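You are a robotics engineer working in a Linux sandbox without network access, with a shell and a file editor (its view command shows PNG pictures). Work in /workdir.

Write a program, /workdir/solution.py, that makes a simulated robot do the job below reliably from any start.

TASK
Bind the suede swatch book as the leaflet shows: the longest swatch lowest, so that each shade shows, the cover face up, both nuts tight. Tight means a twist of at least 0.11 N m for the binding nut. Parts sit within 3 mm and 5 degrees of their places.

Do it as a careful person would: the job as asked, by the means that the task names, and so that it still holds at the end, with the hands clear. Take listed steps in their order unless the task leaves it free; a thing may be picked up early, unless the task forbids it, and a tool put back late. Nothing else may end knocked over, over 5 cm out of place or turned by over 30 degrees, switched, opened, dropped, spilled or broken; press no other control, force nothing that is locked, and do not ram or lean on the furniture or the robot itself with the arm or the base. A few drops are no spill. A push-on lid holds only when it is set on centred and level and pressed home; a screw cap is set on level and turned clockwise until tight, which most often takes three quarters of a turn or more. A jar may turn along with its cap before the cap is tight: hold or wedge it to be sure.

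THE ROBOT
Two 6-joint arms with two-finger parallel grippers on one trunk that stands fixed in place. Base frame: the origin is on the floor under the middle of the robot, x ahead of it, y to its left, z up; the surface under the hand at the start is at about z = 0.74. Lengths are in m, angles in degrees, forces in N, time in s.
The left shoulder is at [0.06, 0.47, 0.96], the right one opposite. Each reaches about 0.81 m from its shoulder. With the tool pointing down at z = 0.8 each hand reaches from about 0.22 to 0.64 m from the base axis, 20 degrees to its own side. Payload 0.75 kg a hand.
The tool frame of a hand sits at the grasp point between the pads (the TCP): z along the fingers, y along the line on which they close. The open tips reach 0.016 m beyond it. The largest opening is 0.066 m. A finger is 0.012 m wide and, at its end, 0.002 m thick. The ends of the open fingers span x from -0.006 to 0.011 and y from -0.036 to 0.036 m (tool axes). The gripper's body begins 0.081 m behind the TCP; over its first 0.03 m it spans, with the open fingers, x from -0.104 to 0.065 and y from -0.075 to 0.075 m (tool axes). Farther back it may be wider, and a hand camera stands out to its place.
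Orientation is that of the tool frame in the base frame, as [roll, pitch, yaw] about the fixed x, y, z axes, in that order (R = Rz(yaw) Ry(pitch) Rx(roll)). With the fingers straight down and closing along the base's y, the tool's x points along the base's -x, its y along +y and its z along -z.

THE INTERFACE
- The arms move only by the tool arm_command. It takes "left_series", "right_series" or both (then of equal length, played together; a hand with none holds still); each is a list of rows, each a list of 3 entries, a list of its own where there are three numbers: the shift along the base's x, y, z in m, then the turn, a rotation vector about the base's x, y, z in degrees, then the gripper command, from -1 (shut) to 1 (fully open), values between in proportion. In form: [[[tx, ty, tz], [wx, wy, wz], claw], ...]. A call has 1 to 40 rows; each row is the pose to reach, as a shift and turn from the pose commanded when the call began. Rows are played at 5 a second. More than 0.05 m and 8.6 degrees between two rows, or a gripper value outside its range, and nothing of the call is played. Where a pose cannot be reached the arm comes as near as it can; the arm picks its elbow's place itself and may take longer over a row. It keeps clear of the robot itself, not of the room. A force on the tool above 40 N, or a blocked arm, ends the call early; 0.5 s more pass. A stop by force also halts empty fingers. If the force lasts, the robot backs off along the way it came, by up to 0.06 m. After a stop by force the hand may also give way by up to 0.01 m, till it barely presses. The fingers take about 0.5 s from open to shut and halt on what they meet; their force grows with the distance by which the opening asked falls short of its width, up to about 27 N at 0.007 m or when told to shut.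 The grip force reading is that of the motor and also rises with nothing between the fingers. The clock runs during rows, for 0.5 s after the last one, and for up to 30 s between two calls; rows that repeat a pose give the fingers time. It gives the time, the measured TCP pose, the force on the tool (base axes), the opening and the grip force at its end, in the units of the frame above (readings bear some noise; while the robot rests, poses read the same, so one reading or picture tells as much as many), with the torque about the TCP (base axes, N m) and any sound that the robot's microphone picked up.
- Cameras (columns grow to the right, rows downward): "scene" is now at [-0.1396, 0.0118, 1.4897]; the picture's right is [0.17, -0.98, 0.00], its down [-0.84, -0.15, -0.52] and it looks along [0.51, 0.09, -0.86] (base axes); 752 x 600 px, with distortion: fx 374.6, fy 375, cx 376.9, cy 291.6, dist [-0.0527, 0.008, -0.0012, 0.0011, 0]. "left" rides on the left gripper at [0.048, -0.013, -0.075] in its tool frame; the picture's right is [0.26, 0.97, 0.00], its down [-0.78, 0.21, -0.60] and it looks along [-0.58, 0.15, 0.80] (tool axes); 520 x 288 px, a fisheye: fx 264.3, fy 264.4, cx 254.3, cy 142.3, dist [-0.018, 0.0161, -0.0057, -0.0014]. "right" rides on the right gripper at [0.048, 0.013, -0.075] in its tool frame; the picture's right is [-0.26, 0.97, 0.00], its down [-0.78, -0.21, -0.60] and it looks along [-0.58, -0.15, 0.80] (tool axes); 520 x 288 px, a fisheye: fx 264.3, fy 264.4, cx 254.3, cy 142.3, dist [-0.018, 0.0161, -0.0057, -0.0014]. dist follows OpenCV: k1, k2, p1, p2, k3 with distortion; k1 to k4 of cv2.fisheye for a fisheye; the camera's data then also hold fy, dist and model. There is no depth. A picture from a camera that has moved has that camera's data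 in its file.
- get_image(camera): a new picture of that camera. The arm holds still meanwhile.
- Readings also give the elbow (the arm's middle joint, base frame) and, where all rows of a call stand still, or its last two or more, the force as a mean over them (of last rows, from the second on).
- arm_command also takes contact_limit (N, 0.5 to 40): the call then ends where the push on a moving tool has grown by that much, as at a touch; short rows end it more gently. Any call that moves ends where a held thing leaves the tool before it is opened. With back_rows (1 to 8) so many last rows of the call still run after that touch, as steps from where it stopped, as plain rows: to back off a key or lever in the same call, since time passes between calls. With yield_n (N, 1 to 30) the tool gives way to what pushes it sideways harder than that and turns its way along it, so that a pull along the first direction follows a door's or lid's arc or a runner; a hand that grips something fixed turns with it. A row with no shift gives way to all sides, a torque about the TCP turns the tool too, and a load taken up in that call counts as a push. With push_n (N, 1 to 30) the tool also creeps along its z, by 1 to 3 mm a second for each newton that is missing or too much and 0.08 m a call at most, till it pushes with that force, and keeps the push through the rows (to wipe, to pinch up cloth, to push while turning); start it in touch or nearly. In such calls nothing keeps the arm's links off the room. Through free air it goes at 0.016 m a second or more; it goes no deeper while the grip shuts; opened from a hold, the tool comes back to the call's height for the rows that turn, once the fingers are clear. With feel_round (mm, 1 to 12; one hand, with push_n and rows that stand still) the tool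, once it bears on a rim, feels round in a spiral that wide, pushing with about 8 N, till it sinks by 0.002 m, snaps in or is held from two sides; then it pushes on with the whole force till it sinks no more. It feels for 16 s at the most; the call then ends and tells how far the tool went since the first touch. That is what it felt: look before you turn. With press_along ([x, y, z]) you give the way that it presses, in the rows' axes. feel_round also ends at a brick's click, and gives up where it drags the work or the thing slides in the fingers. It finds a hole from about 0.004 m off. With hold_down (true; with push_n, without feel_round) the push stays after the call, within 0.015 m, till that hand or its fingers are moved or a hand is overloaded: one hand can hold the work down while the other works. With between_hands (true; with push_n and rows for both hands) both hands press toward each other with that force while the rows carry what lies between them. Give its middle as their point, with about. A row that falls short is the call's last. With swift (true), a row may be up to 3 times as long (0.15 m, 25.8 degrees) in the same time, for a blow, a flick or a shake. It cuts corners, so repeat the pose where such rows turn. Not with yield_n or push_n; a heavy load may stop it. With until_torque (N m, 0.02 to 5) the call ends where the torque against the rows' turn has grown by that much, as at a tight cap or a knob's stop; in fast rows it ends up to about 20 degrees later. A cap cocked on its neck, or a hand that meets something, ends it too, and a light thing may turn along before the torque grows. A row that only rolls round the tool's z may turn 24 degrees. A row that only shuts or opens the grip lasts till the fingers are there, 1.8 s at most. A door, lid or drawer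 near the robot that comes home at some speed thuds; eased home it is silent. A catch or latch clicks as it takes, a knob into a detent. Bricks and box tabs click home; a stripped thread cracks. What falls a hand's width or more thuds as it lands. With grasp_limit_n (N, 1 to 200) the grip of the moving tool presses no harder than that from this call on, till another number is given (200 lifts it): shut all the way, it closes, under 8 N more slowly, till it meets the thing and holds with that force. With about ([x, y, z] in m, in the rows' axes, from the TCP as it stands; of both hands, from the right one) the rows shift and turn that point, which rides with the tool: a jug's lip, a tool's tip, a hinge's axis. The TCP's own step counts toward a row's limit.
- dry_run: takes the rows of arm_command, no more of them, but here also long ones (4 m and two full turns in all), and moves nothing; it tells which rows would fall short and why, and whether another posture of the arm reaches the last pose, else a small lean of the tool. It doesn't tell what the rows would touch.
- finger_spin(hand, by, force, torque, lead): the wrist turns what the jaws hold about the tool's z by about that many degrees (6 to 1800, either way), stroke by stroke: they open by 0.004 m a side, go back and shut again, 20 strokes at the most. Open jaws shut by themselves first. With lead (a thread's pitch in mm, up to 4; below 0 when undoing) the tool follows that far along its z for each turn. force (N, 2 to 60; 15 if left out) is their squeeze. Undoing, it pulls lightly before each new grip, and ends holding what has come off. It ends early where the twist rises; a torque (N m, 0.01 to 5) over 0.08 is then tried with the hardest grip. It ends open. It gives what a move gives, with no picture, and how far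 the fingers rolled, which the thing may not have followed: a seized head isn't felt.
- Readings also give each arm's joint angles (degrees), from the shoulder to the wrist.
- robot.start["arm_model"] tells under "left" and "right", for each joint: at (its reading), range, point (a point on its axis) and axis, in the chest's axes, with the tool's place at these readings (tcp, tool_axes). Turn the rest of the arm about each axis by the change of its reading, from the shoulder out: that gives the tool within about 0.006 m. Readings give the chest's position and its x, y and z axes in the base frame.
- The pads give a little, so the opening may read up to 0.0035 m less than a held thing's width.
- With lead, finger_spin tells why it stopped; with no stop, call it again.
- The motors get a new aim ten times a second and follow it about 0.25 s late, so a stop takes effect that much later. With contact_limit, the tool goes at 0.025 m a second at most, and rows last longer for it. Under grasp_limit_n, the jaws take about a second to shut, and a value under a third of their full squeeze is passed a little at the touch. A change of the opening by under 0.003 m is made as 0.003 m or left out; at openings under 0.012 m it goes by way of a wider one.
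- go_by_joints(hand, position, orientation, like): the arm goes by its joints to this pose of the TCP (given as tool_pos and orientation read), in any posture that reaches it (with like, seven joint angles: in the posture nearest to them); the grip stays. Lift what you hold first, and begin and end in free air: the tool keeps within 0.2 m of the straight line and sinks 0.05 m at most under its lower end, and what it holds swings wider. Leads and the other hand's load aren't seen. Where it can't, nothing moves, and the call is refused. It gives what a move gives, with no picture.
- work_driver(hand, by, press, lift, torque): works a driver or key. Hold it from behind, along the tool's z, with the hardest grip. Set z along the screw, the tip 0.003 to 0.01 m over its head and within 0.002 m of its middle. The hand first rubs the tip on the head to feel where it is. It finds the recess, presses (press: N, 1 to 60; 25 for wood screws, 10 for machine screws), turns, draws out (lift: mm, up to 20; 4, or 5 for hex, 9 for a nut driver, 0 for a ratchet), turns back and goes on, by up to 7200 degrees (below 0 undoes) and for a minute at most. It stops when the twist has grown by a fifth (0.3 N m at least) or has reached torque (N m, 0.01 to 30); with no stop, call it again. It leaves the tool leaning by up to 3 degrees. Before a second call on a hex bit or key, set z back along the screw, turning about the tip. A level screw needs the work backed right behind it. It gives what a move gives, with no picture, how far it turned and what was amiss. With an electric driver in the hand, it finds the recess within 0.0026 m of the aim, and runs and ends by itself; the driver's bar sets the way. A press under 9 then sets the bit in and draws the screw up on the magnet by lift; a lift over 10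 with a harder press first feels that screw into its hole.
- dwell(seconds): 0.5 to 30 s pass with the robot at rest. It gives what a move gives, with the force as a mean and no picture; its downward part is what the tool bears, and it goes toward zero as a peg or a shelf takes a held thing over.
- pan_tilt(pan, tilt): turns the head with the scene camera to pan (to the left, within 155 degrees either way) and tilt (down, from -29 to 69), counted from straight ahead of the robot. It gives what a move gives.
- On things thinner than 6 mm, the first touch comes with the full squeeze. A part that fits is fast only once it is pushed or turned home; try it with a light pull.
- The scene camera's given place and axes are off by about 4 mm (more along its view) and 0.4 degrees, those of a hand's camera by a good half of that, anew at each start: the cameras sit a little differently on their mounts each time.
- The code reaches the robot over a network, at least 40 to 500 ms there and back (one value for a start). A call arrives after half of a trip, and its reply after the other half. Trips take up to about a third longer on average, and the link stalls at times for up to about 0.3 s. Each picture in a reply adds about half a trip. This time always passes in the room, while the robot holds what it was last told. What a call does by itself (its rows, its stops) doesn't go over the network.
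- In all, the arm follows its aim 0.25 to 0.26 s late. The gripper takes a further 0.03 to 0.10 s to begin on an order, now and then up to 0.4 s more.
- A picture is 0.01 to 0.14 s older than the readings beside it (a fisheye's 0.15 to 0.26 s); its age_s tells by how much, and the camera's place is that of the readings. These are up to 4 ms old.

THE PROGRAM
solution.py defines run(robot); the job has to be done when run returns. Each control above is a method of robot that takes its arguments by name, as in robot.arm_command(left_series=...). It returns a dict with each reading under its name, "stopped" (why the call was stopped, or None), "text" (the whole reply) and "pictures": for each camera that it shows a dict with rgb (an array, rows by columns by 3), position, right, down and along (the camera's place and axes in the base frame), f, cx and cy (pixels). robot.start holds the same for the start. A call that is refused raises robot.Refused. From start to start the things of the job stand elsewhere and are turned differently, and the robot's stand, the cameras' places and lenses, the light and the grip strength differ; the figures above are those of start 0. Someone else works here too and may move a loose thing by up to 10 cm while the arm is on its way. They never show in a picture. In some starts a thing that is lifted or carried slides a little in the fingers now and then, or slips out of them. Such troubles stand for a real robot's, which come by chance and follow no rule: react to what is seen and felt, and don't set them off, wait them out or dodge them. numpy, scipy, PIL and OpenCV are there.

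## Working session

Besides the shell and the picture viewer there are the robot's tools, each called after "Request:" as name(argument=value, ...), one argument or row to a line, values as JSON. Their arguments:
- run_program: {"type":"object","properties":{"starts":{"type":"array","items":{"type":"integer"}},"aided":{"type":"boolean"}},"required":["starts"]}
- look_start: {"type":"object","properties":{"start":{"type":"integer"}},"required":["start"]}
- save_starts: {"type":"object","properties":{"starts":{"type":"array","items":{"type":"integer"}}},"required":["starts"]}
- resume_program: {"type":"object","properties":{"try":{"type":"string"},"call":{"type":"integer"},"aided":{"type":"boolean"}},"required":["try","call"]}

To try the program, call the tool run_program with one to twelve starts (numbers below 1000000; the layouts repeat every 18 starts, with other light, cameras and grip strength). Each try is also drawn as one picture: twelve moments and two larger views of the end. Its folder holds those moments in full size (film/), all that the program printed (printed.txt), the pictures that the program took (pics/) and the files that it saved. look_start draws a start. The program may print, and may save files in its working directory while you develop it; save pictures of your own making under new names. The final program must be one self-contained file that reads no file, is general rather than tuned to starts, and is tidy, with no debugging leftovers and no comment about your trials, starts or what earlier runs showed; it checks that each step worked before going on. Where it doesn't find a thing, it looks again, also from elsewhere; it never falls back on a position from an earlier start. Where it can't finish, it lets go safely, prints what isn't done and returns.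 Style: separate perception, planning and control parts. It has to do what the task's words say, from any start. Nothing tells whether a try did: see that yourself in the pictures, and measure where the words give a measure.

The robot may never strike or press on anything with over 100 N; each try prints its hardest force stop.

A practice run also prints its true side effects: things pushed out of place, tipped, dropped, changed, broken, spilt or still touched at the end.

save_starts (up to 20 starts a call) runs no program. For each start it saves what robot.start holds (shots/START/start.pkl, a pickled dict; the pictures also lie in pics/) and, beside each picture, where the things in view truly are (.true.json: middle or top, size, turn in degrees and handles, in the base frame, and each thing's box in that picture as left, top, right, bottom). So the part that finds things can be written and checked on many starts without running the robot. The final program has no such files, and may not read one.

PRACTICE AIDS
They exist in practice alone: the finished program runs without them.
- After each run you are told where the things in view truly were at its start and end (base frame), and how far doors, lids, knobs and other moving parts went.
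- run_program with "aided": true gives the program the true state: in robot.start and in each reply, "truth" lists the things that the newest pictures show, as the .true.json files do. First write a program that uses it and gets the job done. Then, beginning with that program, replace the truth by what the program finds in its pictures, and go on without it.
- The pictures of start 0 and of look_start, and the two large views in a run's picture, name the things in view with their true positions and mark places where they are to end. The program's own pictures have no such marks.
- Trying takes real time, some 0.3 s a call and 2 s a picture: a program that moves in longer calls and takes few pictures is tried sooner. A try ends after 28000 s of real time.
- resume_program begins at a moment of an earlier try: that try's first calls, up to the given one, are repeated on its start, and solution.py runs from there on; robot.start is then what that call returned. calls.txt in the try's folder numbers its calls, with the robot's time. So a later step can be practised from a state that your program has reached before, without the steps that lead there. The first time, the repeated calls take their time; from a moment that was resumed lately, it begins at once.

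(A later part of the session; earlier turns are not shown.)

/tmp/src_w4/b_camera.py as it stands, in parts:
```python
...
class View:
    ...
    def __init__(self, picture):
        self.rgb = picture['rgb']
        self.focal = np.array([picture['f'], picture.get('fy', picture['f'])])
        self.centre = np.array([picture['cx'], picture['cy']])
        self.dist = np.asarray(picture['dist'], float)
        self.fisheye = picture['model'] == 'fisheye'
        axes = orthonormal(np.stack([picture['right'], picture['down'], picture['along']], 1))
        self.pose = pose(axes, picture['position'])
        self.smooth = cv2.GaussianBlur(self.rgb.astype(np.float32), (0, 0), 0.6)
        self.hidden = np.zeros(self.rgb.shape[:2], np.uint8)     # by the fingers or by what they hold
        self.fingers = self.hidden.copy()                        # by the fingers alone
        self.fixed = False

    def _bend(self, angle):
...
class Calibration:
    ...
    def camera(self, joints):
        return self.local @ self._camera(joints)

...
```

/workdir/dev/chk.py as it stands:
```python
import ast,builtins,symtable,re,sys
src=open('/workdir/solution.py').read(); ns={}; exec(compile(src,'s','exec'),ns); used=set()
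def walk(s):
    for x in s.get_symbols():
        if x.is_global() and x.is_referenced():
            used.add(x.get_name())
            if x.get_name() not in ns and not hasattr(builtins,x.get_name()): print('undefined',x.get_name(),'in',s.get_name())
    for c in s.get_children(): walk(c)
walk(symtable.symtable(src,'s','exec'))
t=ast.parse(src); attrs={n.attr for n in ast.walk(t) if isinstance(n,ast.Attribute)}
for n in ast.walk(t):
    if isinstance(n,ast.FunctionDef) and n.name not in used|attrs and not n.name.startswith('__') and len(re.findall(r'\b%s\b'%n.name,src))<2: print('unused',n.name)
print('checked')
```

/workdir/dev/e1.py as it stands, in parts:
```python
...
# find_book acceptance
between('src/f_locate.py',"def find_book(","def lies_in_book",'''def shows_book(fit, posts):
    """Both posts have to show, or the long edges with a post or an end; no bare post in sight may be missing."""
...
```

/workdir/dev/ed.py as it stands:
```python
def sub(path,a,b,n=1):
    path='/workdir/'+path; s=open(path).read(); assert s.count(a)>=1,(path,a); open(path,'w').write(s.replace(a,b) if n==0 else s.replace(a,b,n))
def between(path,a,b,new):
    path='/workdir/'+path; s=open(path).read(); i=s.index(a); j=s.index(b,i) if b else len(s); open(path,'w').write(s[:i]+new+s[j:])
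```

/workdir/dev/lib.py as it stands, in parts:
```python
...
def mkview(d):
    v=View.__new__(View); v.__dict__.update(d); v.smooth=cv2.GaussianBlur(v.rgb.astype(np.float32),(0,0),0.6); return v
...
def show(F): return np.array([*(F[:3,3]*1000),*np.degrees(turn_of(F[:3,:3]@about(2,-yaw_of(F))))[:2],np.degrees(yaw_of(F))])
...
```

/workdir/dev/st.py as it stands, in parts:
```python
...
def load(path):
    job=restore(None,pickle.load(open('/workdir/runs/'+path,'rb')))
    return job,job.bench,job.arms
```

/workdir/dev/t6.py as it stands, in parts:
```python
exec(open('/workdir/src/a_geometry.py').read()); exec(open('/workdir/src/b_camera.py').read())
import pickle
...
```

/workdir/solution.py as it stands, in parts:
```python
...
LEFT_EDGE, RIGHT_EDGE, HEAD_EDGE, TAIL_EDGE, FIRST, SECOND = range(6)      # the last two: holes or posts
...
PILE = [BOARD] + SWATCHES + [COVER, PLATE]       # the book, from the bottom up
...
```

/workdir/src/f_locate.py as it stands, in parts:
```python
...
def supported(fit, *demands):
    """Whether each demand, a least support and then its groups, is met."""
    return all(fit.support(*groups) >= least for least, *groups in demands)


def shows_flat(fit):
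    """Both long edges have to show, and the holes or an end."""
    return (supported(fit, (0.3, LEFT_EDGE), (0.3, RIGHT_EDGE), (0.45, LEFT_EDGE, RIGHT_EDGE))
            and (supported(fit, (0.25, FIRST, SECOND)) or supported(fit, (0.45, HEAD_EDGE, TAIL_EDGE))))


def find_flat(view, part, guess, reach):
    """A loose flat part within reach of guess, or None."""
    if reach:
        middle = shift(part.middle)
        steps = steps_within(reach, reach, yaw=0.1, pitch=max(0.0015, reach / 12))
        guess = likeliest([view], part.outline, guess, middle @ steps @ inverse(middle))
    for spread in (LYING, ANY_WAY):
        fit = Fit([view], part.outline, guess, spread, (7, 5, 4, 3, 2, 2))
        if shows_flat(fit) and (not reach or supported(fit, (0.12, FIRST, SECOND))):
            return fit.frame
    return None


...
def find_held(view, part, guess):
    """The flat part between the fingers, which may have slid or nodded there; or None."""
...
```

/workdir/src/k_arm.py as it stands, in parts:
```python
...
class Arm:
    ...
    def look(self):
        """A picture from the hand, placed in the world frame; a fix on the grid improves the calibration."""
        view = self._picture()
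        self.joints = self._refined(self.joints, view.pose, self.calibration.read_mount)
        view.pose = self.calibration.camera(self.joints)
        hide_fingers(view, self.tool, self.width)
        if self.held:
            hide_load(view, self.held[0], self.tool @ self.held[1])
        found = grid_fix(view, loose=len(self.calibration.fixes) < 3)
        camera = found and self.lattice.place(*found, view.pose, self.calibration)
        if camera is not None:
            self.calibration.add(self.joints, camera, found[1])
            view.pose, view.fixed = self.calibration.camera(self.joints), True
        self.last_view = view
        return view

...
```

```bash
cd /workdir/dev; cat > e_tmp.py <<'E'
from ed import *
between('src/f_locate.py','def shows_flat','def find_flat','''def shows_flat(fit):
    """Both long edges have to show, and the holes or an end; where the edges are faint, the holes and an end."""
    holes, ends = supported(fit, (0.25, FIRST, SECOND)), supported(fit, (0.45, HEAD_EDGE, TAIL_EDGE))
    enough = (holes or ends) if supported(fit, (0.45, LEFT_EDGE, RIGHT_EDGE)) else (holes and ends)
    return enough and supported(fit, (0.3, LEFT_EDGE), (0.3, RIGHT_EDGE))


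''')
sub('src/b_camera.py',"        self.fixed = False\n","")
sub('src/k_arm.py',"view.pose, view.fixed = self.calibration.camera(self.joints), True","view.pose = self.calibration.camera(self.joints)")
E
python e_tmp.py; rm e_tmp.py
cat > t67.py <<'E'
from lib import *
L=pickle.load(open('/workdir/runs/059_start209/log.pkl','rb'))
V={e[2]['n']:e[2] for e in L if e[0]=='view'}
for e in L:
    if e[0]=='find' and e[1]=='find_held' and 47<=e[2]<=101:
        part=[p for p in PILE if p.name==e[3][0]][0]; r=find_held(mkview(V[e[2]]),part,e[3][1])
        print(e[2],'was',e[4] is not None,'now',None if r is None else show(r))
E
python t67.py
cd ..; cat src/[a-y]_*.py > solution.py; python -c "import solution; print(solution.run)"; python dev/chk.py; grep -n "fixed\|truth\|open(\|pickle\|print(" solution.py; grep -niE "#.*(trial|start [0-9]|run [0-9]|debug|todo)" solution.py; awk 'length>120' solution.py | wc -l; wc -l solution.py
```

```text
47 was True now [550.54 434.09 759.37  -0.01   0.23 -83.36]
49 was True now [ 355.33  161.01  807.18   -0.13    0.24 -104.80]
50 was True now [ 355.24  161.18  787.15    3.86   -0.29 -104.85]
52 was True now [ 355.48  162.62  807.72   -0.18    0.19 -104.70]
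53 was True now [ 355.08  162.01  784.50    0.39    0.55 -104.92]
54 was False now [ 355.07  161.50  777.15    5.13   -0.65 -104.73]
55 was True now [401.04 413.66 780.15   5.68   1.15 -83.12]
65 was True now [402.22 414.10 759.32   0.11  -0.07 -83.34]
67 was True now [ 354.36  162.75  806.96    2.27   -1.55 -104.18]
68 was True now [ 353.67  161.68  783.45    0.30    1.52 -104.21]
69 was False now [ 353.60  161.77  776.92    0.76    2.70 -104.22]
70 was True now [408.81 347.50 775.61  -5.46   0.56  97.87]
95 was True now [411.69 348.10 759.36   0.02  -0.14  95.98]
97 was True now [ 351.26  163.56  807.60    3.26   -1.03 -103.96]
98 was True now [ 354.54  162.10  785.13    0.20    0.03 -103.78]
99 was True now [ 354.03  162.20  777.43    0.19    0.26 -104.10]
100 was False now [ 353.83  164.41  763.69    0.89    1.34 -104.07]
101 was True now [561.15 370.76 775.77  -4.31  -0.06  96.12]
<function run at 0x7f9f94d52f20>
checked
374:    """What lies between one arm's readings and the truth, learnt from fixes on the grid.
1074:    def footprint(self):
1223:        hull = cv2.convexHull(np.vstack([block.footprint() for block in known]).astype(np.float32))[:, 0]
1234:        corners = block.footprint()
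2459:                print('Setback: %s.' % setback)
2485:    print('Not done: %s.' % '; '.join(undone) if undone else 'The book is bound and both nuts are tight.')
0
2485 solution.py
```

Request:
run_program(
  starts=[300,301,302,303,304,305,306,307,308,309],
)

```text
start 300: the program ran to its end; ended at 1443 s after 905 calls; force stops 0; side effects: none; picture: runs/060_start300/film.png
truly, at the start (base frame, m): back board middle [0.435, 0.159, 0.763], turned 83.0 degrees; brown swatch middle [0.47, -0.135, 0.758], turned -85.0 degrees; red swatch middle [0.38, 0.402, 0.758], turned -100.0 degrees; orange swatch middle [0.32, -0.147, 0.758], turned -85.0 degrees; beige swatch middle [0.528, 0.377, 0.758], turned -100.0 degrees; green swatch middle [0.306, 0.415, 0.758], turned -100.0 degrees; blue swatch middle [0.545, -0.128, 0.758], turned -85.0 degrees; grey swatch middle [0.454, 0.39, 0.758], turned -100.0 degrees; front cover middle [0.395, -0.141, 0.758], turned -85.0 degrees; binding plate middle [0.534, 0.15, 0.757], turned -99.0 degrees; binding nut middle [0.416, 0.004, 0.746], turned 70.0 degrees; binding nut middle [0.615, -0.169, 0.746], turned -82.0 degrees; swatch rack middle [0.433, -0.138, 0.748], turned -85.0 degrees; plate rest middle [0.534, 0.15, 0.747], turned -99.0 degrees; swatch rack middle [0.417, 0.396, 0.748], turned -100.0 degrees; swatch book leaflet middle [0.671, 0.117, 0.885], turned -93.0 degrees
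truly, at the end (base frame, m): back board middle [0.366, 0.038, 0.763], turned -100.0 degrees; brown swatch middle [0.365, 0.041, 0.748], turned -101.0 degrees; red swatch middle [0.367, 0.046, 0.751], turned -99.0 degrees; orange swatch middle [0.368, 0.052, 0.755], turned -99.0 degrees; beige swatch middle [0.369, 0.058, 0.758], turned -99.0 degrees; green swatch middle [0.37, 0.063, 0.762], turned -99.0 degrees; blue swatch middle [0.371, 0.069, 0.765], turned -99.0 degrees; grey swatch middle [0.372, 0.076, 0.769], turned -100.0 degrees; front cover middle [0.373, 0.082, 0.772], turned -99.0 degrees; binding plate middle [0.374, 0.091, 0.776], turned -99.0 degrees; binding nut middle [0.378, 0.113, 0.784], turned -9.0 degrees; binding nut middle [0.371, 0.068, 0.784], turned 108.0 degrees; brass letter middle [0.392, 0.552, 0.763], turned -90.0 degrees; brass type middle [0.392, 0.604, 0.763], turned -90.0 degrees; swatch rack middle [0.417, 0.396, 0.748], turned -100.0 degrees; knurled nut middle [0.448, 0.552, 0.754], turned 90.0 degrees
Setback: the left arm did not finish its move: stopped in row 6 (left hand): the held thing left the tool; the commanded pose is now the measured one.
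The book is bound and both nuts are tight.

start 301: the program ran to its end; ended at 1774 s after 1045 calls; force stops 0; side effects: none; picture: runs/060_start301/film.png
truly, at the start (base frame, m): back board middle [0.436, 0.211, 0.763], turned -84.0 degrees; brown swatch middle [0.509, -0.018, 0.758], turned -89.0 degrees; red swatch middle [0.444, 0.413, 0.758], turned -73.0 degrees; orange swatch middle [0.359, -0.022, 0.758], turned -89.0 degrees; beige swatch middle [0.588, 0.456, 0.758], turned -73.0 degrees; green swatch middle [0.372, 0.392, 0.758], turned -73.0 degrees; blue swatch middle [0.584, -0.016, 0.758], turned -89.0 degrees; grey swatch middle [0.516, 0.435, 0.758], turned -73.0 degrees; front cover middle [0.434, -0.02, 0.758], turned -89.0 degrees; binding plate middle [0.603, 0.168, 0.757], turned -93.0 degrees; binding nut middle [0.372, 0.202, 0.746], turned -25.0 degrees; binding nut middle [0.512, 0.223, 0.746], turned -66.0 degrees; swatch rack middle [0.471, -0.019, 0.748], turned -89.0 degrees; swatch rack middle [0.48, 0.424, 0.748], turned -73.0 degrees; plate rest middle [0.603, 0.168, 0.747], turned -93.0 degrees; swatch book leaflet middle [0.729, 0.17, 0.885], turned -90.0 degrees
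truly, at the end (base frame, m): back board middle [0.424, 0.145, 0.763], turned -87.0 degrees; brown swatch middle [0.424, 0.148, 0.748], turned -86.0 degrees; red swatch middle [0.424, 0.154, 0.751], turned -86.0 degrees; orange swatch middle [0.424, 0.16, 0.755], turned -86.0 degrees; beige swatch middle [0.423, 0.166, 0.758], turned -86.0 degrees; green swatch middle [0.422, 0.172, 0.762], turned -86.0 degrees; blue swatch middle [0.422, 0.178, 0.765], turned -86.0 degrees; grey swatch middle [0.421, 0.184, 0.769], turned -87.0 degrees; front cover middle [0.421, 0.19, 0.772], turned -87.0 degrees; binding plate middle [0.42, 0.199, 0.776], turned -87.0 degrees; binding nut middle [0.419, 0.221, 0.784], turned 60.0 degrees; binding nut middle [0.422, 0.175, 0.784], turned -147.0 degrees; brass letter middle [0.442, 0.602, 0.763], turned -90.0 degrees; swatch rack middle [0.48, 0.424, 0.748], turned -73.0 degrees; brass type middle [0.442, 0.654, 0.763], turned -90.0 degrees; knurled nut middle [0.498, 0.602, 0.754], turned 90.0 degrees
Setback: the blue swatch is out of reach.
Setback: the binding plate is not seen in the book.
The book is bound and both nuts are tight.

start 302: the program ran to its end; ended at 1438 s after 846 calls; force stops 0; side effects: none; picture: runs/060_start302/film.png
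truly, at the start (base frame, m): back board middle [0.366, 0.118, 0.763], turned 132.0 degrees; brown swatch middle [0.476, -0.122, 0.758], turned -85.0 degrees; red swatch middle [0.373, 0.334, 0.758], turned -85.0 degrees; orange swatch middle [0.327, -0.137, 0.758], turned -85.0 degrees; beige swatch middle [0.523, 0.346, 0.758], turned -85.0 degrees; green swatch middle [0.299, 0.327, 0.758], turned -85.0 degrees; blue swatch middle [0.551, -0.115, 0.758], turned -85.0 degrees; grey swatch middle [0.448, 0.34, 0.758], turned -85.0 degrees; front cover middle [0.401, -0.13, 0.758], turned -85.0 degrees; binding plate middle [0.539, 0.101, 0.757], turned -90.0 degrees; binding nut middle [0.443, 0.23, 0.746], turned 105.0 degrees; binding nut middle [0.47, 0.048, 0.746], turned 177.0 degrees; swatch rack middle [0.439, -0.126, 0.748], turned -85.0 degrees; plate rest middle [0.539, 0.101, 0.747], turned -90.0 degrees; swatch rack middle [0.411, 0.337, 0.748], turned -85.0 degrees; swatch book leaflet middle [0.674, 0.105, 0.885], turned -89.0 degrees
truly, at the end (base frame, m): back board middle [0.372, 0.045, 0.763], turned -108.0 degrees; brown swatch middle [0.373, 0.047, 0.748], turned -108.0 degrees; red swatch middle [0.375, 0.052, 0.751], turned -108.0 degrees; orange swatch middle [0.377, 0.058, 0.755], turned -108.0 degrees; beige swatch middle [0.378, 0.064, 0.758], turned -109.0 degrees; green swatch middle [0.38, 0.07, 0.762], turned -109.0 degrees; blue swatch middle [0.383, 0.075, 0.765], turned -108.0 degrees; grey swatch middle [0.385, 0.081, 0.769], turned -108.0 degrees; front cover middle [0.387, 0.087, 0.772], turned -108.0 degrees; binding plate middle [0.389, 0.095, 0.776], turned -108.0 degrees; binding nut middle [0.396, 0.117, 0.784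], turned 21.0 degrees; binding nut middle [0.382, 0.073, 0.784], turned 86.0 degrees; brass letter middle [0.392, 0.552, 0.763], turned -90.0 degrees; brass type middle [0.392, 0.604, 0.763], turned -90.0 degrees; knurled nut middle [0.448, 0.552, 0.754], turned 90.0 degrees; swatch rack middle [0.411, 0.337, 0.748], turned -85.0 degrees
The book is bound and both nuts are tight.

start 303: the program ran to its end; ended at 1784 s after 910 calls; force stops 0; side effects: none; picture: runs/060_start303/film.png
truly, at the start (base frame, m): back board middle [0.381, 0.107, 0.763], turned -2.0 degrees; brown swatch middle [0.469, -0.119, 0.758], turned -103.0 degrees; red swatch middle [0.395, 0.368, 0.758], turned -75.0 degrees; orange swatch middle [0.323, -0.084, 0.758], turned -103.0 degrees; beige swatch middle [0.54, 0.407, 0.758], turned -75.0 degrees; green swatch middle [0.323, 0.349, 0.758], turned -75.0 degrees; blue swatch middle [0.542, -0.136, 0.758], turned -103.0 degrees; grey swatch middle [0.468, 0.388, 0.758], turned -75.0 degrees; front cover middle [0.396, -0.101, 0.758], turned -103.0 degrees; binding plate middle [0.542, 0.089, 0.757], turned -98.0 degrees; binding nut middle [0.618, 0.421, 0.746], turned -8.0 degrees; binding nut middle [0.612, -0.188, 0.746], turned -42.0 degrees; swatch rack middle [0.432, -0.11, 0.748], turned -103.0 degrees; swatch rack middle [0.431, 0.378, 0.748], turned -75.0 degrees; plate rest middle [0.542, 0.089, 0.747], turned -98.0 degrees; swatch book leaflet middle [0.668, 0.115, 0.885], turned -91.0 degrees
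truly, at the end (base frame, m): back board middle [0.336, 0.103, 0.763], turned -103.0 degrees; brown swatch middle [0.338, 0.105, 0.748], turned -101.0 degrees; red swatch middle [0.338, 0.11, 0.751], turned -102.0 degrees; orange swatch middle [0.34, 0.116, 0.755], turned -102.0 degrees; beige swatch middle [0.34, 0.122, 0.758], turned -103.0 degrees; green swatch middle [0.342, 0.128, 0.762], turned -103.0 degrees; blue swatch middle [0.343, 0.134, 0.765], turned -103.0 degrees; grey swatch middle [0.345, 0.14, 0.769], turned -103.0 degrees; front cover middle [0.346, 0.146, 0.772], turned -103.0 degrees; binding plate middle [0.348, 0.155, 0.776], turned -103.0 degrees; binding nut middle [0.353, 0.177, 0.784], turned -95.0 degrees; binding nut middle [0.343, 0.132, 0.784], turned -82.0 degrees; brass letter middle [0.392, 0.552, 0.763], turned -90.0 degrees; brass type middle [0.392, 0.604, 0.763], turned -90.0 degrees; knurled nut middle [0.448, 0.552, 0.754], turned 90.0 degrees; swatch rack middle [0.431, 0.378, 0.748], turned -75.0 degrees
The book is bound and both nuts are tight.

start 304: the program ran to its end; ended at 1425 s after 848 calls; force stops 0; side effects: none; picture: runs/060_start304/film.png
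truly, at the start (base frame, m): back board middle [0.376, 0.264, 0.763], turned 97.0 degrees; brown swatch middle [0.472, 0.002, 0.758], turned -93.0 degrees; red swatch middle [0.391, 0.488, 0.758], turned -93.0 degrees; orange swatch middle [0.322, 0.01, 0.758], turned -93.0 degrees; beige swatch middle [0.541, 0.48, 0.758], turned -93.0 degrees; green swatch middle [0.316, 0.492, 0.758], turned -93.0 degrees; blue swatch middle [0.547, -0.002, 0.758], turned -93.0 degrees; grey swatch middle [0.466, 0.484, 0.758], turned -93.0 degrees; front cover middle [0.397, 0.006, 0.758], turned -93.0 degrees; binding plate middle [0.467, 0.264, 0.757], turned -75.0 degrees; binding nut middle [0.439, 0.124, 0.746], turned -140.0 degrees; binding nut middle [0.303, 0.275, 0.746], turned 43.0 degrees; swatch rack middle [0.428, 0.486, 0.748], turned -93.0 degrees; plate rest middle [0.467, 0.264, 0.747], turned -75.0 degrees; brass letter middle [0.392, 0.652, 0.763], turned -90.0 degrees; knurled nut middle [0.448, 0.652, 0.754], turned 90.0 degrees
truly, at the end (base frame, m): back board middle [0.374, 0.195, 0.763], turned -101.0 degrees; brown swatch middle [0.374, 0.197, 0.748], turned -100.0 degrees; red swatch middle [0.376, 0.204, 0.751], turned -100.0 degrees; orange swatch middle [0.377, 0.21, 0.755], turned -100.0 degrees; beige swatch middle [0.378, 0.215, 0.758], turned -100.0 degrees; green swatch middle [0.378, 0.221, 0.762], turned -100.0 degrees; blue swatch middle [0.38, 0.227, 0.765], turned -100.0 degrees; grey swatch middle [0.381, 0.233, 0.768], turned -100.0 degrees; front cover middle [0.382, 0.239, 0.772], turned -100.0 degrees; binding plate middle [0.383, 0.248, 0.776], turned -101.0 degrees; binding nut middle [0.379, 0.225, 0.784], turned -129.0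 degrees; binding nut middle [0.388, 0.27, 0.784], turned 62.0 degrees; swatch rack middle [0.428, 0.486, 0.748], turned -93.0 degrees; brass letter middle [0.392, 0.652, 0.763], turned -90.0 degrees; brass type middle [0.392, 0.704, 0.763], turned -90.0 degrees; knurled nut middle [0.448, 0.652, 0.754], turned 90.0 degrees
The book is bound and both nuts are tight.

start 305: the program ran to its end; ended at 1443 s after 891 calls; force stops 0; side effects: none; picture: runs/060_start305/film.png
truly, at the start (base frame, m): back board middle [0.432, 0.119, 0.763], turned 75.0 degrees; brown swatch middle [0.481, -0.157, 0.758], turned -99.0 degrees; red swatch middle [0.391, 0.366, 0.758], turned -92.0 degrees; orange swatch middle [0.333, -0.132, 0.758], turned -99.0 degrees; beige swatch middle [0.541, 0.36, 0.758], turned -92.0 degrees; green swatch middle [0.316, 0.369, 0.758], turned -92.0 degrees; blue swatch middle [0.555, -0.169, 0.758], turned -99.0 degrees; grey swatch middle [0.466, 0.363, 0.758], turned -92.0 degrees; front cover middle [0.407, -0.145, 0.758], turned -99.0 degrees; binding plate middle [0.555, 0.105, 0.757], turned -90.0 degrees; binding nut middle [0.332, 0.189, 0.746], turned -80.0 degrees; binding nut middle [0.296, 0.063, 0.746], turned 123.0 degrees; swatch rack middle [0.444, -0.151, 0.748], turned -99.0 degrees; swatch rack middle [0.429, 0.364, 0.748], turned -92.0 degrees; plate rest middle [0.555, 0.105, 0.747], turned -90.0 degrees; swatch book leaflet middle [0.679, 0.12, 0.885], turned -90.0 degrees
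truly, at the end (base frame, m): back board middle [0.373, 0.065, 0.763], turned -107.0 degrees; brown swatch middle [0.374, 0.066, 0.748], turned -106.0 degrees; red swatch middle [0.375, 0.073, 0.751], turned -106.0 degrees; orange swatch middle [0.377, 0.079, 0.755], turned -106.0 degrees; beige swatch middle [0.379, 0.084, 0.758], turned -106.0 degrees; green swatch middle [0.381, 0.09, 0.762], turned -106.0 degrees; blue swatch middle [0.382, 0.096, 0.765], turned -106.0 degrees; grey swatch middle [0.384, 0.102, 0.769], turned -106.0 degrees; front cover middle [0.385, 0.107, 0.772], turned -107.0 degrees; binding plate middle [0.387, 0.116, 0.776], turned -107.0 degrees; binding nut middle [0.395, 0.138, 0.784], turned 12.0 degrees; binding nut middle [0.381, 0.094, 0.784], turned 48.0 degrees; brass letter middle [0.392, 0.552, 0.763], turned -90.0 degrees; brass type middle [0.392, 0.604, 0.763], turned -90.0 degrees; knurled nut middle [0.448, 0.552, 0.754], turned 90.0 degrees; brass type middle [0.392, 0.656, 0.763], turned -90.0 degrees
The book is bound and both nuts are tight.

start 306: the program ran to its end; ended at 1798 s after 934 calls; force stops 0; side effects: none; picture: runs/060_start306/film.png
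truly, at the start (base frame, m): back board middle [0.397, 0.086, 0.763], turned 144.0 degrees; brown swatch middle [0.466, -0.147, 0.758], turned -93.0 degrees; red swatch middle [0.405, 0.328, 0.758], turned -84.0 degrees; orange swatch middle [0.316, -0.14, 0.758], turned -93.0 degrees; beige swatch middle [0.554, 0.343, 0.758], turned -84.0 degrees; green swatch middle [0.33, 0.32, 0.758], turned -84.0 degrees; blue swatch middle [0.541, -0.15, 0.758], turned -93.0 degrees; grey swatch middle [0.48, 0.335, 0.758], turned -84.0 degrees; front cover middle [0.391, -0.143, 0.758], turned -93.0 degrees; binding plate middle [0.524, 0.06, 0.757], turned -91.0 degrees; binding nut middle [0.348, 0.222, 0.746], turned 4.0 degrees; binding nut middle [0.576, 0.032, 0.746], turned 52.0 degrees; swatch rack middle [0.429, -0.145, 0.748], turned -93.0 degrees; plate rest middle [0.524, 0.06, 0.747], turned -91.0 degrees; swatch book leaflet middle [0.679, 0.07, 0.885], turned -90.0 degrees; swatch rack middle [0.442, 0.332, 0.748], turned -84.0 degrees
truly, at the end (base frame, m): back board middle [0.324, 0.059, 0.763], turned -97.0 degrees; brown swatch middle [0.324, 0.06, 0.748], turned -97.0 degrees; red swatch middle [0.326, 0.067, 0.751], turned -97.0 degrees; orange swatch middle [0.326, 0.072, 0.755], turned -97.0 degrees; beige swatch middle [0.327, 0.079, 0.758], turned -97.0 degrees; green swatch middle [0.328, 0.085, 0.762], turned -97.0 degrees; blue swatch middle [0.328, 0.09, 0.765], turned -97.0 degrees; grey swatch middle [0.329, 0.097, 0.769], turned -97.0 degrees; front cover middle [0.329, 0.102, 0.772], turned -96.0 degrees; binding plate middle [0.33, 0.112, 0.776], turned -97.0 degrees; binding nut middle [0.334, 0.134, 0.784], turned 110.0 degrees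; binding nut middle [0.328, 0.089, 0.784], turned -175.0 degrees; brass letter middle [0.392, 0.502, 0.763], turned -90.0 degrees; brass type middle [0.392, 0.554, 0.763], turned -90.0 degrees; brass type middle [0.392, 0.606, 0.763], turned -90.0 degrees; knurled nut middle [0.448, 0.502, 0.754], turned 90.0 degrees
The book is bound and both nuts are tight.

start 307: the program ran to its end; ended at 1098 s after 531 calls; force stops 0; side effects: none; picture: runs/060_start307/film.png
truly, at the start (base frame, m): back board middle [0.446, 0.062, 0.763], turned 76.0 degrees; brown swatch middle [0.466, -0.187, 0.758], turned -89.0 degrees; red swatch middle [0.379, 0.259, 0.758], turned -95.0 degrees; orange swatch middle [0.316, -0.19, 0.758], turned -89.0 degrees; beige swatch middle [0.528, 0.246, 0.758], turned -95.0 degrees; green swatch middle [0.304, 0.266, 0.758], turned -95.0 degrees; blue swatch middle [0.541, -0.186, 0.758], turned -89.0 degrees; grey swatch middle [0.454, 0.253, 0.758], turned -95.0 degrees; front cover middle [0.391, -0.189, 0.758], turned -89.0 degrees; binding plate middle [0.528, 0.016, 0.757], turned -88.0 degrees; binding nut middle [0.301, -0.067, 0.746], turned -86.0 degrees; binding nut middle [0.327, 0.046, 0.746], turned -24.0 degrees; swatch rack middle [0.428, -0.188, 0.748], turned -89.0 degrees; swatch rack middle [0.416, 0.256, 0.748], turned -95.0 degrees; plate rest middle [0.528, 0.016, 0.747], turned -88.0 degrees; swatch book leaflet middle [0.67, 0.042, 0.885], turned -93.0 degrees
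truly, at the end (base frame, m): back board middle [0.386, -0.005, 0.763], turned 88.0 degrees; brown swatch middle [0.386, -0.007, 0.748], turned 87.0 degrees; red swatch middle [0.386, -0.014, 0.751], turned 87.0 degrees; orange swatch middle [0.385, -0.019, 0.754], turned 87.0 degrees; beige swatch middle [0.385, -0.025, 0.758], turned 87.0 degrees; green swatch middle [0.384, -0.031, 0.761], turned 87.0 degrees; blue swatch middle [0.384, -0.037, 0.765], turned 88.0 degrees; grey swatch middle [0.383, -0.043, 0.768], turned 88.0 degrees; front cover middle [0.383, -0.05, 0.771], turned 87.0 degrees; binding plate middle [0.383, -0.058, 0.775], turned -92.0 degrees; binding nut middle [0.28, -0.066, 0.749], turned 72.0 degrees; binding nut middle [0.327, 0.046, 0.746], turned -24.0 degrees; brass letter middle [0.392, 0.452, 0.763], turned -90.0 degrees; brass type middle [0.392, 0.504, 0.763], turned -90.0 degrees; brass type middle [0.392, 0.556, 0.763], turned -90.0 degrees; brass type middle [0.392, 0.608, 0.763], turned -90.0 degrees
Setback: the right arm did not finish its move: stopped in row 6 (right hand): the held thing left the tool; the commanded pose is now the measured one.
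Setback: the nut is not where it was.
Setback: the nut has moved.
Setback: the nut is not where it was.
Setback: the nut has moved.
Setback: the nut is not where it was.
Not done: the nut on post 1 is not tight; the nut on post 2 is not tight.

start 308: the program ran to its end; ended at 2045 s after 1191 calls; force stops 0; side effects: none; picture: runs/060_start308/film.png
truly, at the start (base frame, m): back board middle [0.354, 0.109, 0.763], turned -102.0 degrees; brown swatch middle [0.467, -0.094, 0.758], turned -89.0 degrees; red swatch middle [0.383, 0.343, 0.758], turned -71.0 degrees; orange swatch middle [0.317, -0.097, 0.758], turned -89.0 degrees; beige swatch middle [0.525, 0.392, 0.758], turned -71.0 degrees; green swatch middle [0.312, 0.319, 0.758], turned -71.0 degrees; blue swatch middle [0.542, -0.092, 0.758], turned -89.0 degrees; grey swatch middle [0.454, 0.368, 0.758], turned -71.0 degrees; front cover middle [0.392, -0.095, 0.758], turned -89.0 degrees; binding plate middle [0.528, 0.146, 0.757], turned -89.0 degrees; binding nut middle [0.438, 0.128, 0.746], turned -137.0 degrees; binding nut middle [0.613, -0.146, 0.746], turned -29.0 degrees; plate rest middle [0.528, 0.146, 0.747], turned -89.0 degrees; swatch rack middle [0.419, 0.355, 0.748], turned -71.0 degrees; swatch book leaflet middle [0.661, 0.175, 0.885], turned -90.0 degrees; swatch rack middle [0.429, -0.095, 0.748], turned -89.0 degrees
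truly, at the end (base frame, m): back board middle [0.387, 0.096, 0.763], turned -108.0 degrees; brown swatch middle [0.388, 0.097, 0.748], turned -107.0 degrees; red swatch middle [0.39, 0.104, 0.751], turned -107.0 degrees; orange swatch middle [0.392, 0.109, 0.755], turned -107.0 degrees; beige swatch middle [0.393, 0.115, 0.758], turned -107.0 degrees; green swatch middle [0.395, 0.121, 0.762], turned -107.0 degrees; blue swatch middle [0.397, 0.126, 0.765], turned -107.0 degrees; grey swatch middle [0.399, 0.132, 0.768], turned -107.0 degrees; front cover middle [0.401, 0.138, 0.772], turned -108.0 degrees; binding plate middle [0.403, 0.147, 0.776], turned -108.0 degrees; binding nut middle [0.41, 0.168, 0.784], turned 167.0 degrees; binding nut middle [0.396, 0.125, 0.784], turned 98.0 degrees; brass letter middle [0.392, 0.552, 0.763], turned -90.0 degrees; brass type middle [0.392, 0.604, 0.763], turned -90.0 degrees; knurled nut middle [0.448, 0.552, 0.754], turned 90.0 degrees; brass type middle [0.392, 0.656, 0.763], turned -90.0 degrees
Setback: the left arm did not finish its move: stopped in row 6 (left hand): the held thing left the tool; the commanded pose is now the measured one.
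Setback: the nut does not go onto the post.
Setback: the nut does not go onto the post.
The book is bound and both nuts are tight.

start 309: the program ran to its end; ended at 1623 s after 907 calls; force stops 0; side effects: none; picture: runs/060_start309/film.png
truly, at the start (base frame, m): back board middle [0.382, 0.05, 0.763], turned -90.0 degrees; brown swatch middle [0.477, -0.129, 0.758], turned -85.0 degrees; red swatch middle [0.393, 0.288, 0.758], turned -92.0 degrees; orange swatch middle [0.327, -0.143, 0.758], turned -85.0 degrees; beige swatch middle [0.543, 0.284, 0.758], turned -92.0 degrees; green swatch middle [0.318, 0.29, 0.758], turned -92.0 degrees; blue swatch middle [0.552, -0.122, 0.758], turned -85.0 degrees; grey swatch middle [0.468, 0.286, 0.758], turned -92.0 degrees; front cover middle [0.402, -0.136, 0.758], turned -85.0 degrees; binding plate middle [0.52, 0.091, 0.757], turned -103.0 degrees; binding nut middle [0.396, 0.402, 0.746], turned 162.0 degrees; binding nut middle [0.29, 0.12, 0.746], turned -153.0 degrees; swatch rack middle [0.44, -0.133, 0.748], turned -85.0 degrees; swatch rack middle [0.43, 0.287, 0.748], turned -92.0 degrees; plate rest middle [0.52, 0.091, 0.747], turned -103.0 degrees; swatch book leaflet middle [0.672, 0.062, 0.885], turned -91.0 degrees
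truly, at the end (base frame, m): back board middle [0.372, 0.048, 0.763], turned -76.0 degrees; brown swatch middle [0.371, 0.049, 0.748], turned -76.0 degrees; red swatch middle [0.37, 0.056, 0.751], turned -76.0 degrees; orange swatch middle [0.369, 0.062, 0.755], turned -76.0 degrees; beige swatch middle [0.367, 0.068, 0.758], turned -77.0 degrees; green swatch middle [0.365, 0.072, 0.762], turned -76.0 degrees; blue swatch middle [0.363, 0.079, 0.765], turned -76.0 degrees; grey swatch middle [0.362, 0.084, 0.769], turned -76.0 degrees; front cover middle [0.361, 0.09, 0.772], turned -76.0 degrees; binding plate middle [0.358, 0.099, 0.776], turned -76.0 degrees; binding nut middle [0.364, 0.077, 0.784], turned -90.0 degrees; binding nut middle [0.353, 0.122, 0.784], turned -73.0 degrees; brass letter middle [0.392, 0.502, 0.763], turned -90.0 degrees; brass type middle [0.392, 0.554, 0.763], turned -90.0 degrees; brass type middle [0.392, 0.606, 0.763], turned -90.0 degrees; knurled nut middle [0.448, 0.502, 0.754], turned 90.0 degrees
The book is bound and both nuts are tight.
```

```bash
cd /workdir; mkdir -p keep; cp solution.py keep/solution_060.py; cp -r src keep/src_060; ls runs/060_start307 runs/060_start307/film; ls runs/060_start307/pics | grep png | tail -70 | tr '\n' ' '; echo; wc -l runs/060_start307/calls.txt; grep -n "left the tool" runs/060_start307/calls.txt | cut -c1-200; sed -n '395,440p' runs/060_start307/calls.txt | cut -c1-160
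```

```text
runs/060_start307:
calls.txt
film
film.png
pics
printed.txt
solution.py

runs/060_start307/film:
00_0s.png
01_57s.png
02_96s.png
03_162s.png
04_251s.png
05_355s.png
06_542s.png
07_708s.png
08_820s.png
09_895s.png
10_962s.png
11_1098s.png
262_right.png 264_right.png 269_right.png 275_right.png 279_right.png 281_right.png 291_right.png 295_right.png 298_right.png 300_right.png 305_right.png 309_left.png 311_left.png 316_left.png 321_left.png 323_left.png 329_left.png 331_left.png 336_left.png 340_left.png 344_right.png 346_right.png 351_right.png 356_right.png 358_right.png 364_right.png 367_right.png 372_right.png 376_left.png 378_left.png 383_left.png 387_left.png 390_left.png 400_left.png 402_left.png 406_left.png 410_left.png 418_right.png 420_right.png 426_right.png 440_scene.png 443_right.png 446_right.png 451_left.png 459_right.png 467_scene.png 469_scene.png 471_scene.png 474_right.png 477_right.png 482_left.png 490_right.png 492_right.png 501_scene.png 504_right.png 507_right.png 512_left.png 520_right.png 528_scene.png 530_scene.png 533_right.png 536_right.png 541_left.png 548_right.png 551_right.png 560_scene.png 563_right.png 566_right.png 571_left.png 578_right.png 
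531 runs/060_start307/calls.txt
395 771.6 s arm_command
396 772.7 s arm_command
397 772.9 s get_image
398 774.3 s arm_command
399 779.8 s arm_command
400 785.1 s arm_command
401 787.4 s arm_command
402 787.6 s get_image
403 790.1 s arm_command
404 791.9 s arm_command
405 793.8 s arm_command
406 795.3 s arm_command
407 796.8 s arm_command
408 801.9 s arm_command
409 802.1 s get_image
410 803.3 s arm_command
411 804.4 s arm_command
412 809.5 s arm_command
413 810.6 s arm_command
414 813.0 s arm_command
415 818.3 s arm_command
416 819.5 s pan_tilt
417 819.7 s get_image
418 821.3 s pan_tilt
419 821.5 s get_image
420 823.3 s pan_tilt
421 823.5 s get_image
422 825.0 s arm_command
423 832.1 s arm_command
424 832.4 s get_image
425 841.2 s arm_command
426 842.3 s arm_command
427 842.5 s get_image
428 844.0 s arm_command
429 849.5 s arm_command
430 854.8 s arm_command
431 857.1 s arm_command
432 857.3 s get_image
433 859.7 s arm_command
434 861.4 s arm_command
435 862.9 s arm_command
436 864.4 s arm_command
437 866.1 s arm_command
438 871.2 s arm_command
439 871.4 s get_image
440 874.5 s arm_command
```

View /workdir/runs/060_start307/film.png

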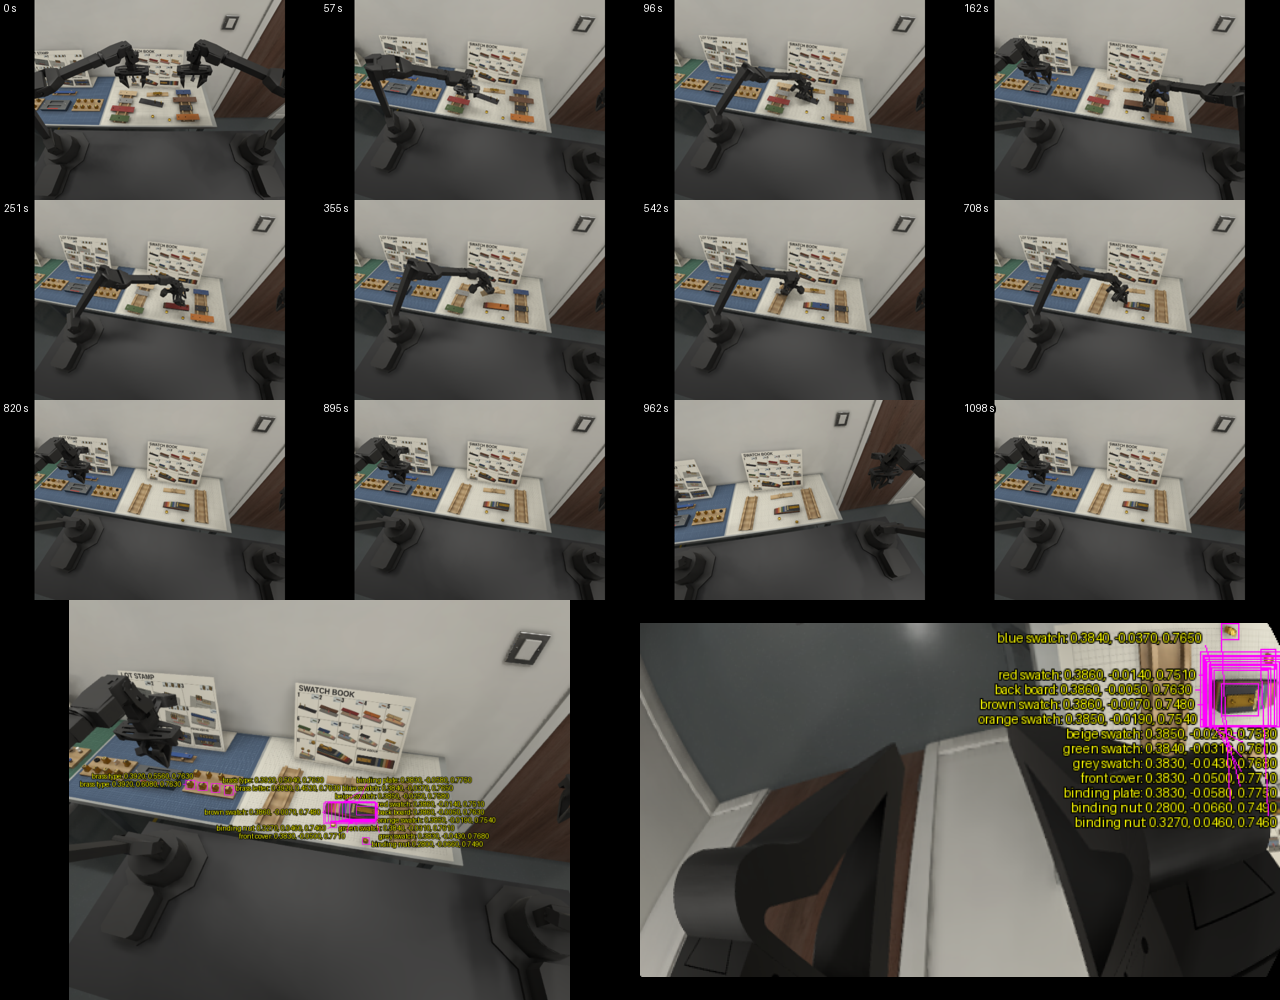

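```bash
cd /workdir; python - <<'E'
import cv2,numpy as np
n=['418','420','426','459','490','492']
ims=[cv2.resize(cv2.imread('runs/060_start307/pics/%s_right.png'%k),None,fx=1.4,fy=1.4,interpolation=cv2.INTER_CUBIC) for k in n]
for k,i in zip(n,ims): cv2.putText(i,k,(5,20),0,.7,(0,255,255),2)
cv2.imwrite('/tmp/a.png',np.vstack([np.hstack(ims[i:i+2]) for i in (0,2,4)]))
E
cat dev/x17.py; cat dev/mkr.sh
```

```text
def run(robot):
    global ENOUGH_TWIST
    job=restore(robot,STATE); b,H,N=job.bench,job.hands,job.nuts
    for a in job.arms: a.read(robot.start)
    job.arms[0]._lose_aims()
    for a in job.arms: a.claw=1.0; a.jump(a.joints)
    b.nuts=[]; job.tight=set()
    try:
        job._start_afresh(thorough=False); print(b.capped)
        for post,limit in ((0,0.17),(1,0.8)):
            hold=best_hold(b,job.arms,post); N.hold_book(hold); N.return_to_post(hold,post); ENOUGH_TWIST=limit
            nut=shift(*(b.book@shift(HOLE_X[post],0,b.capped[post]))[:3,3])
            for k in range(1+post):
                nut=N._wind_back(hold,post,nut); print(N._wrench(hold,nut,[])); H.let_go(hold.turner,NUT)
            H.park()
    except Setback as e: print(e)
    save()
#!/bin/sh
# mkr.sh STATE.pkl xN.py
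cd /workdir; (cat src/[a-y]_*.py dev/hook.py; echo "import base64; STATE=pickle.loads(base64.b64decode('$(base64 -w0 $1)'))"; cat $2) > solution.py
```

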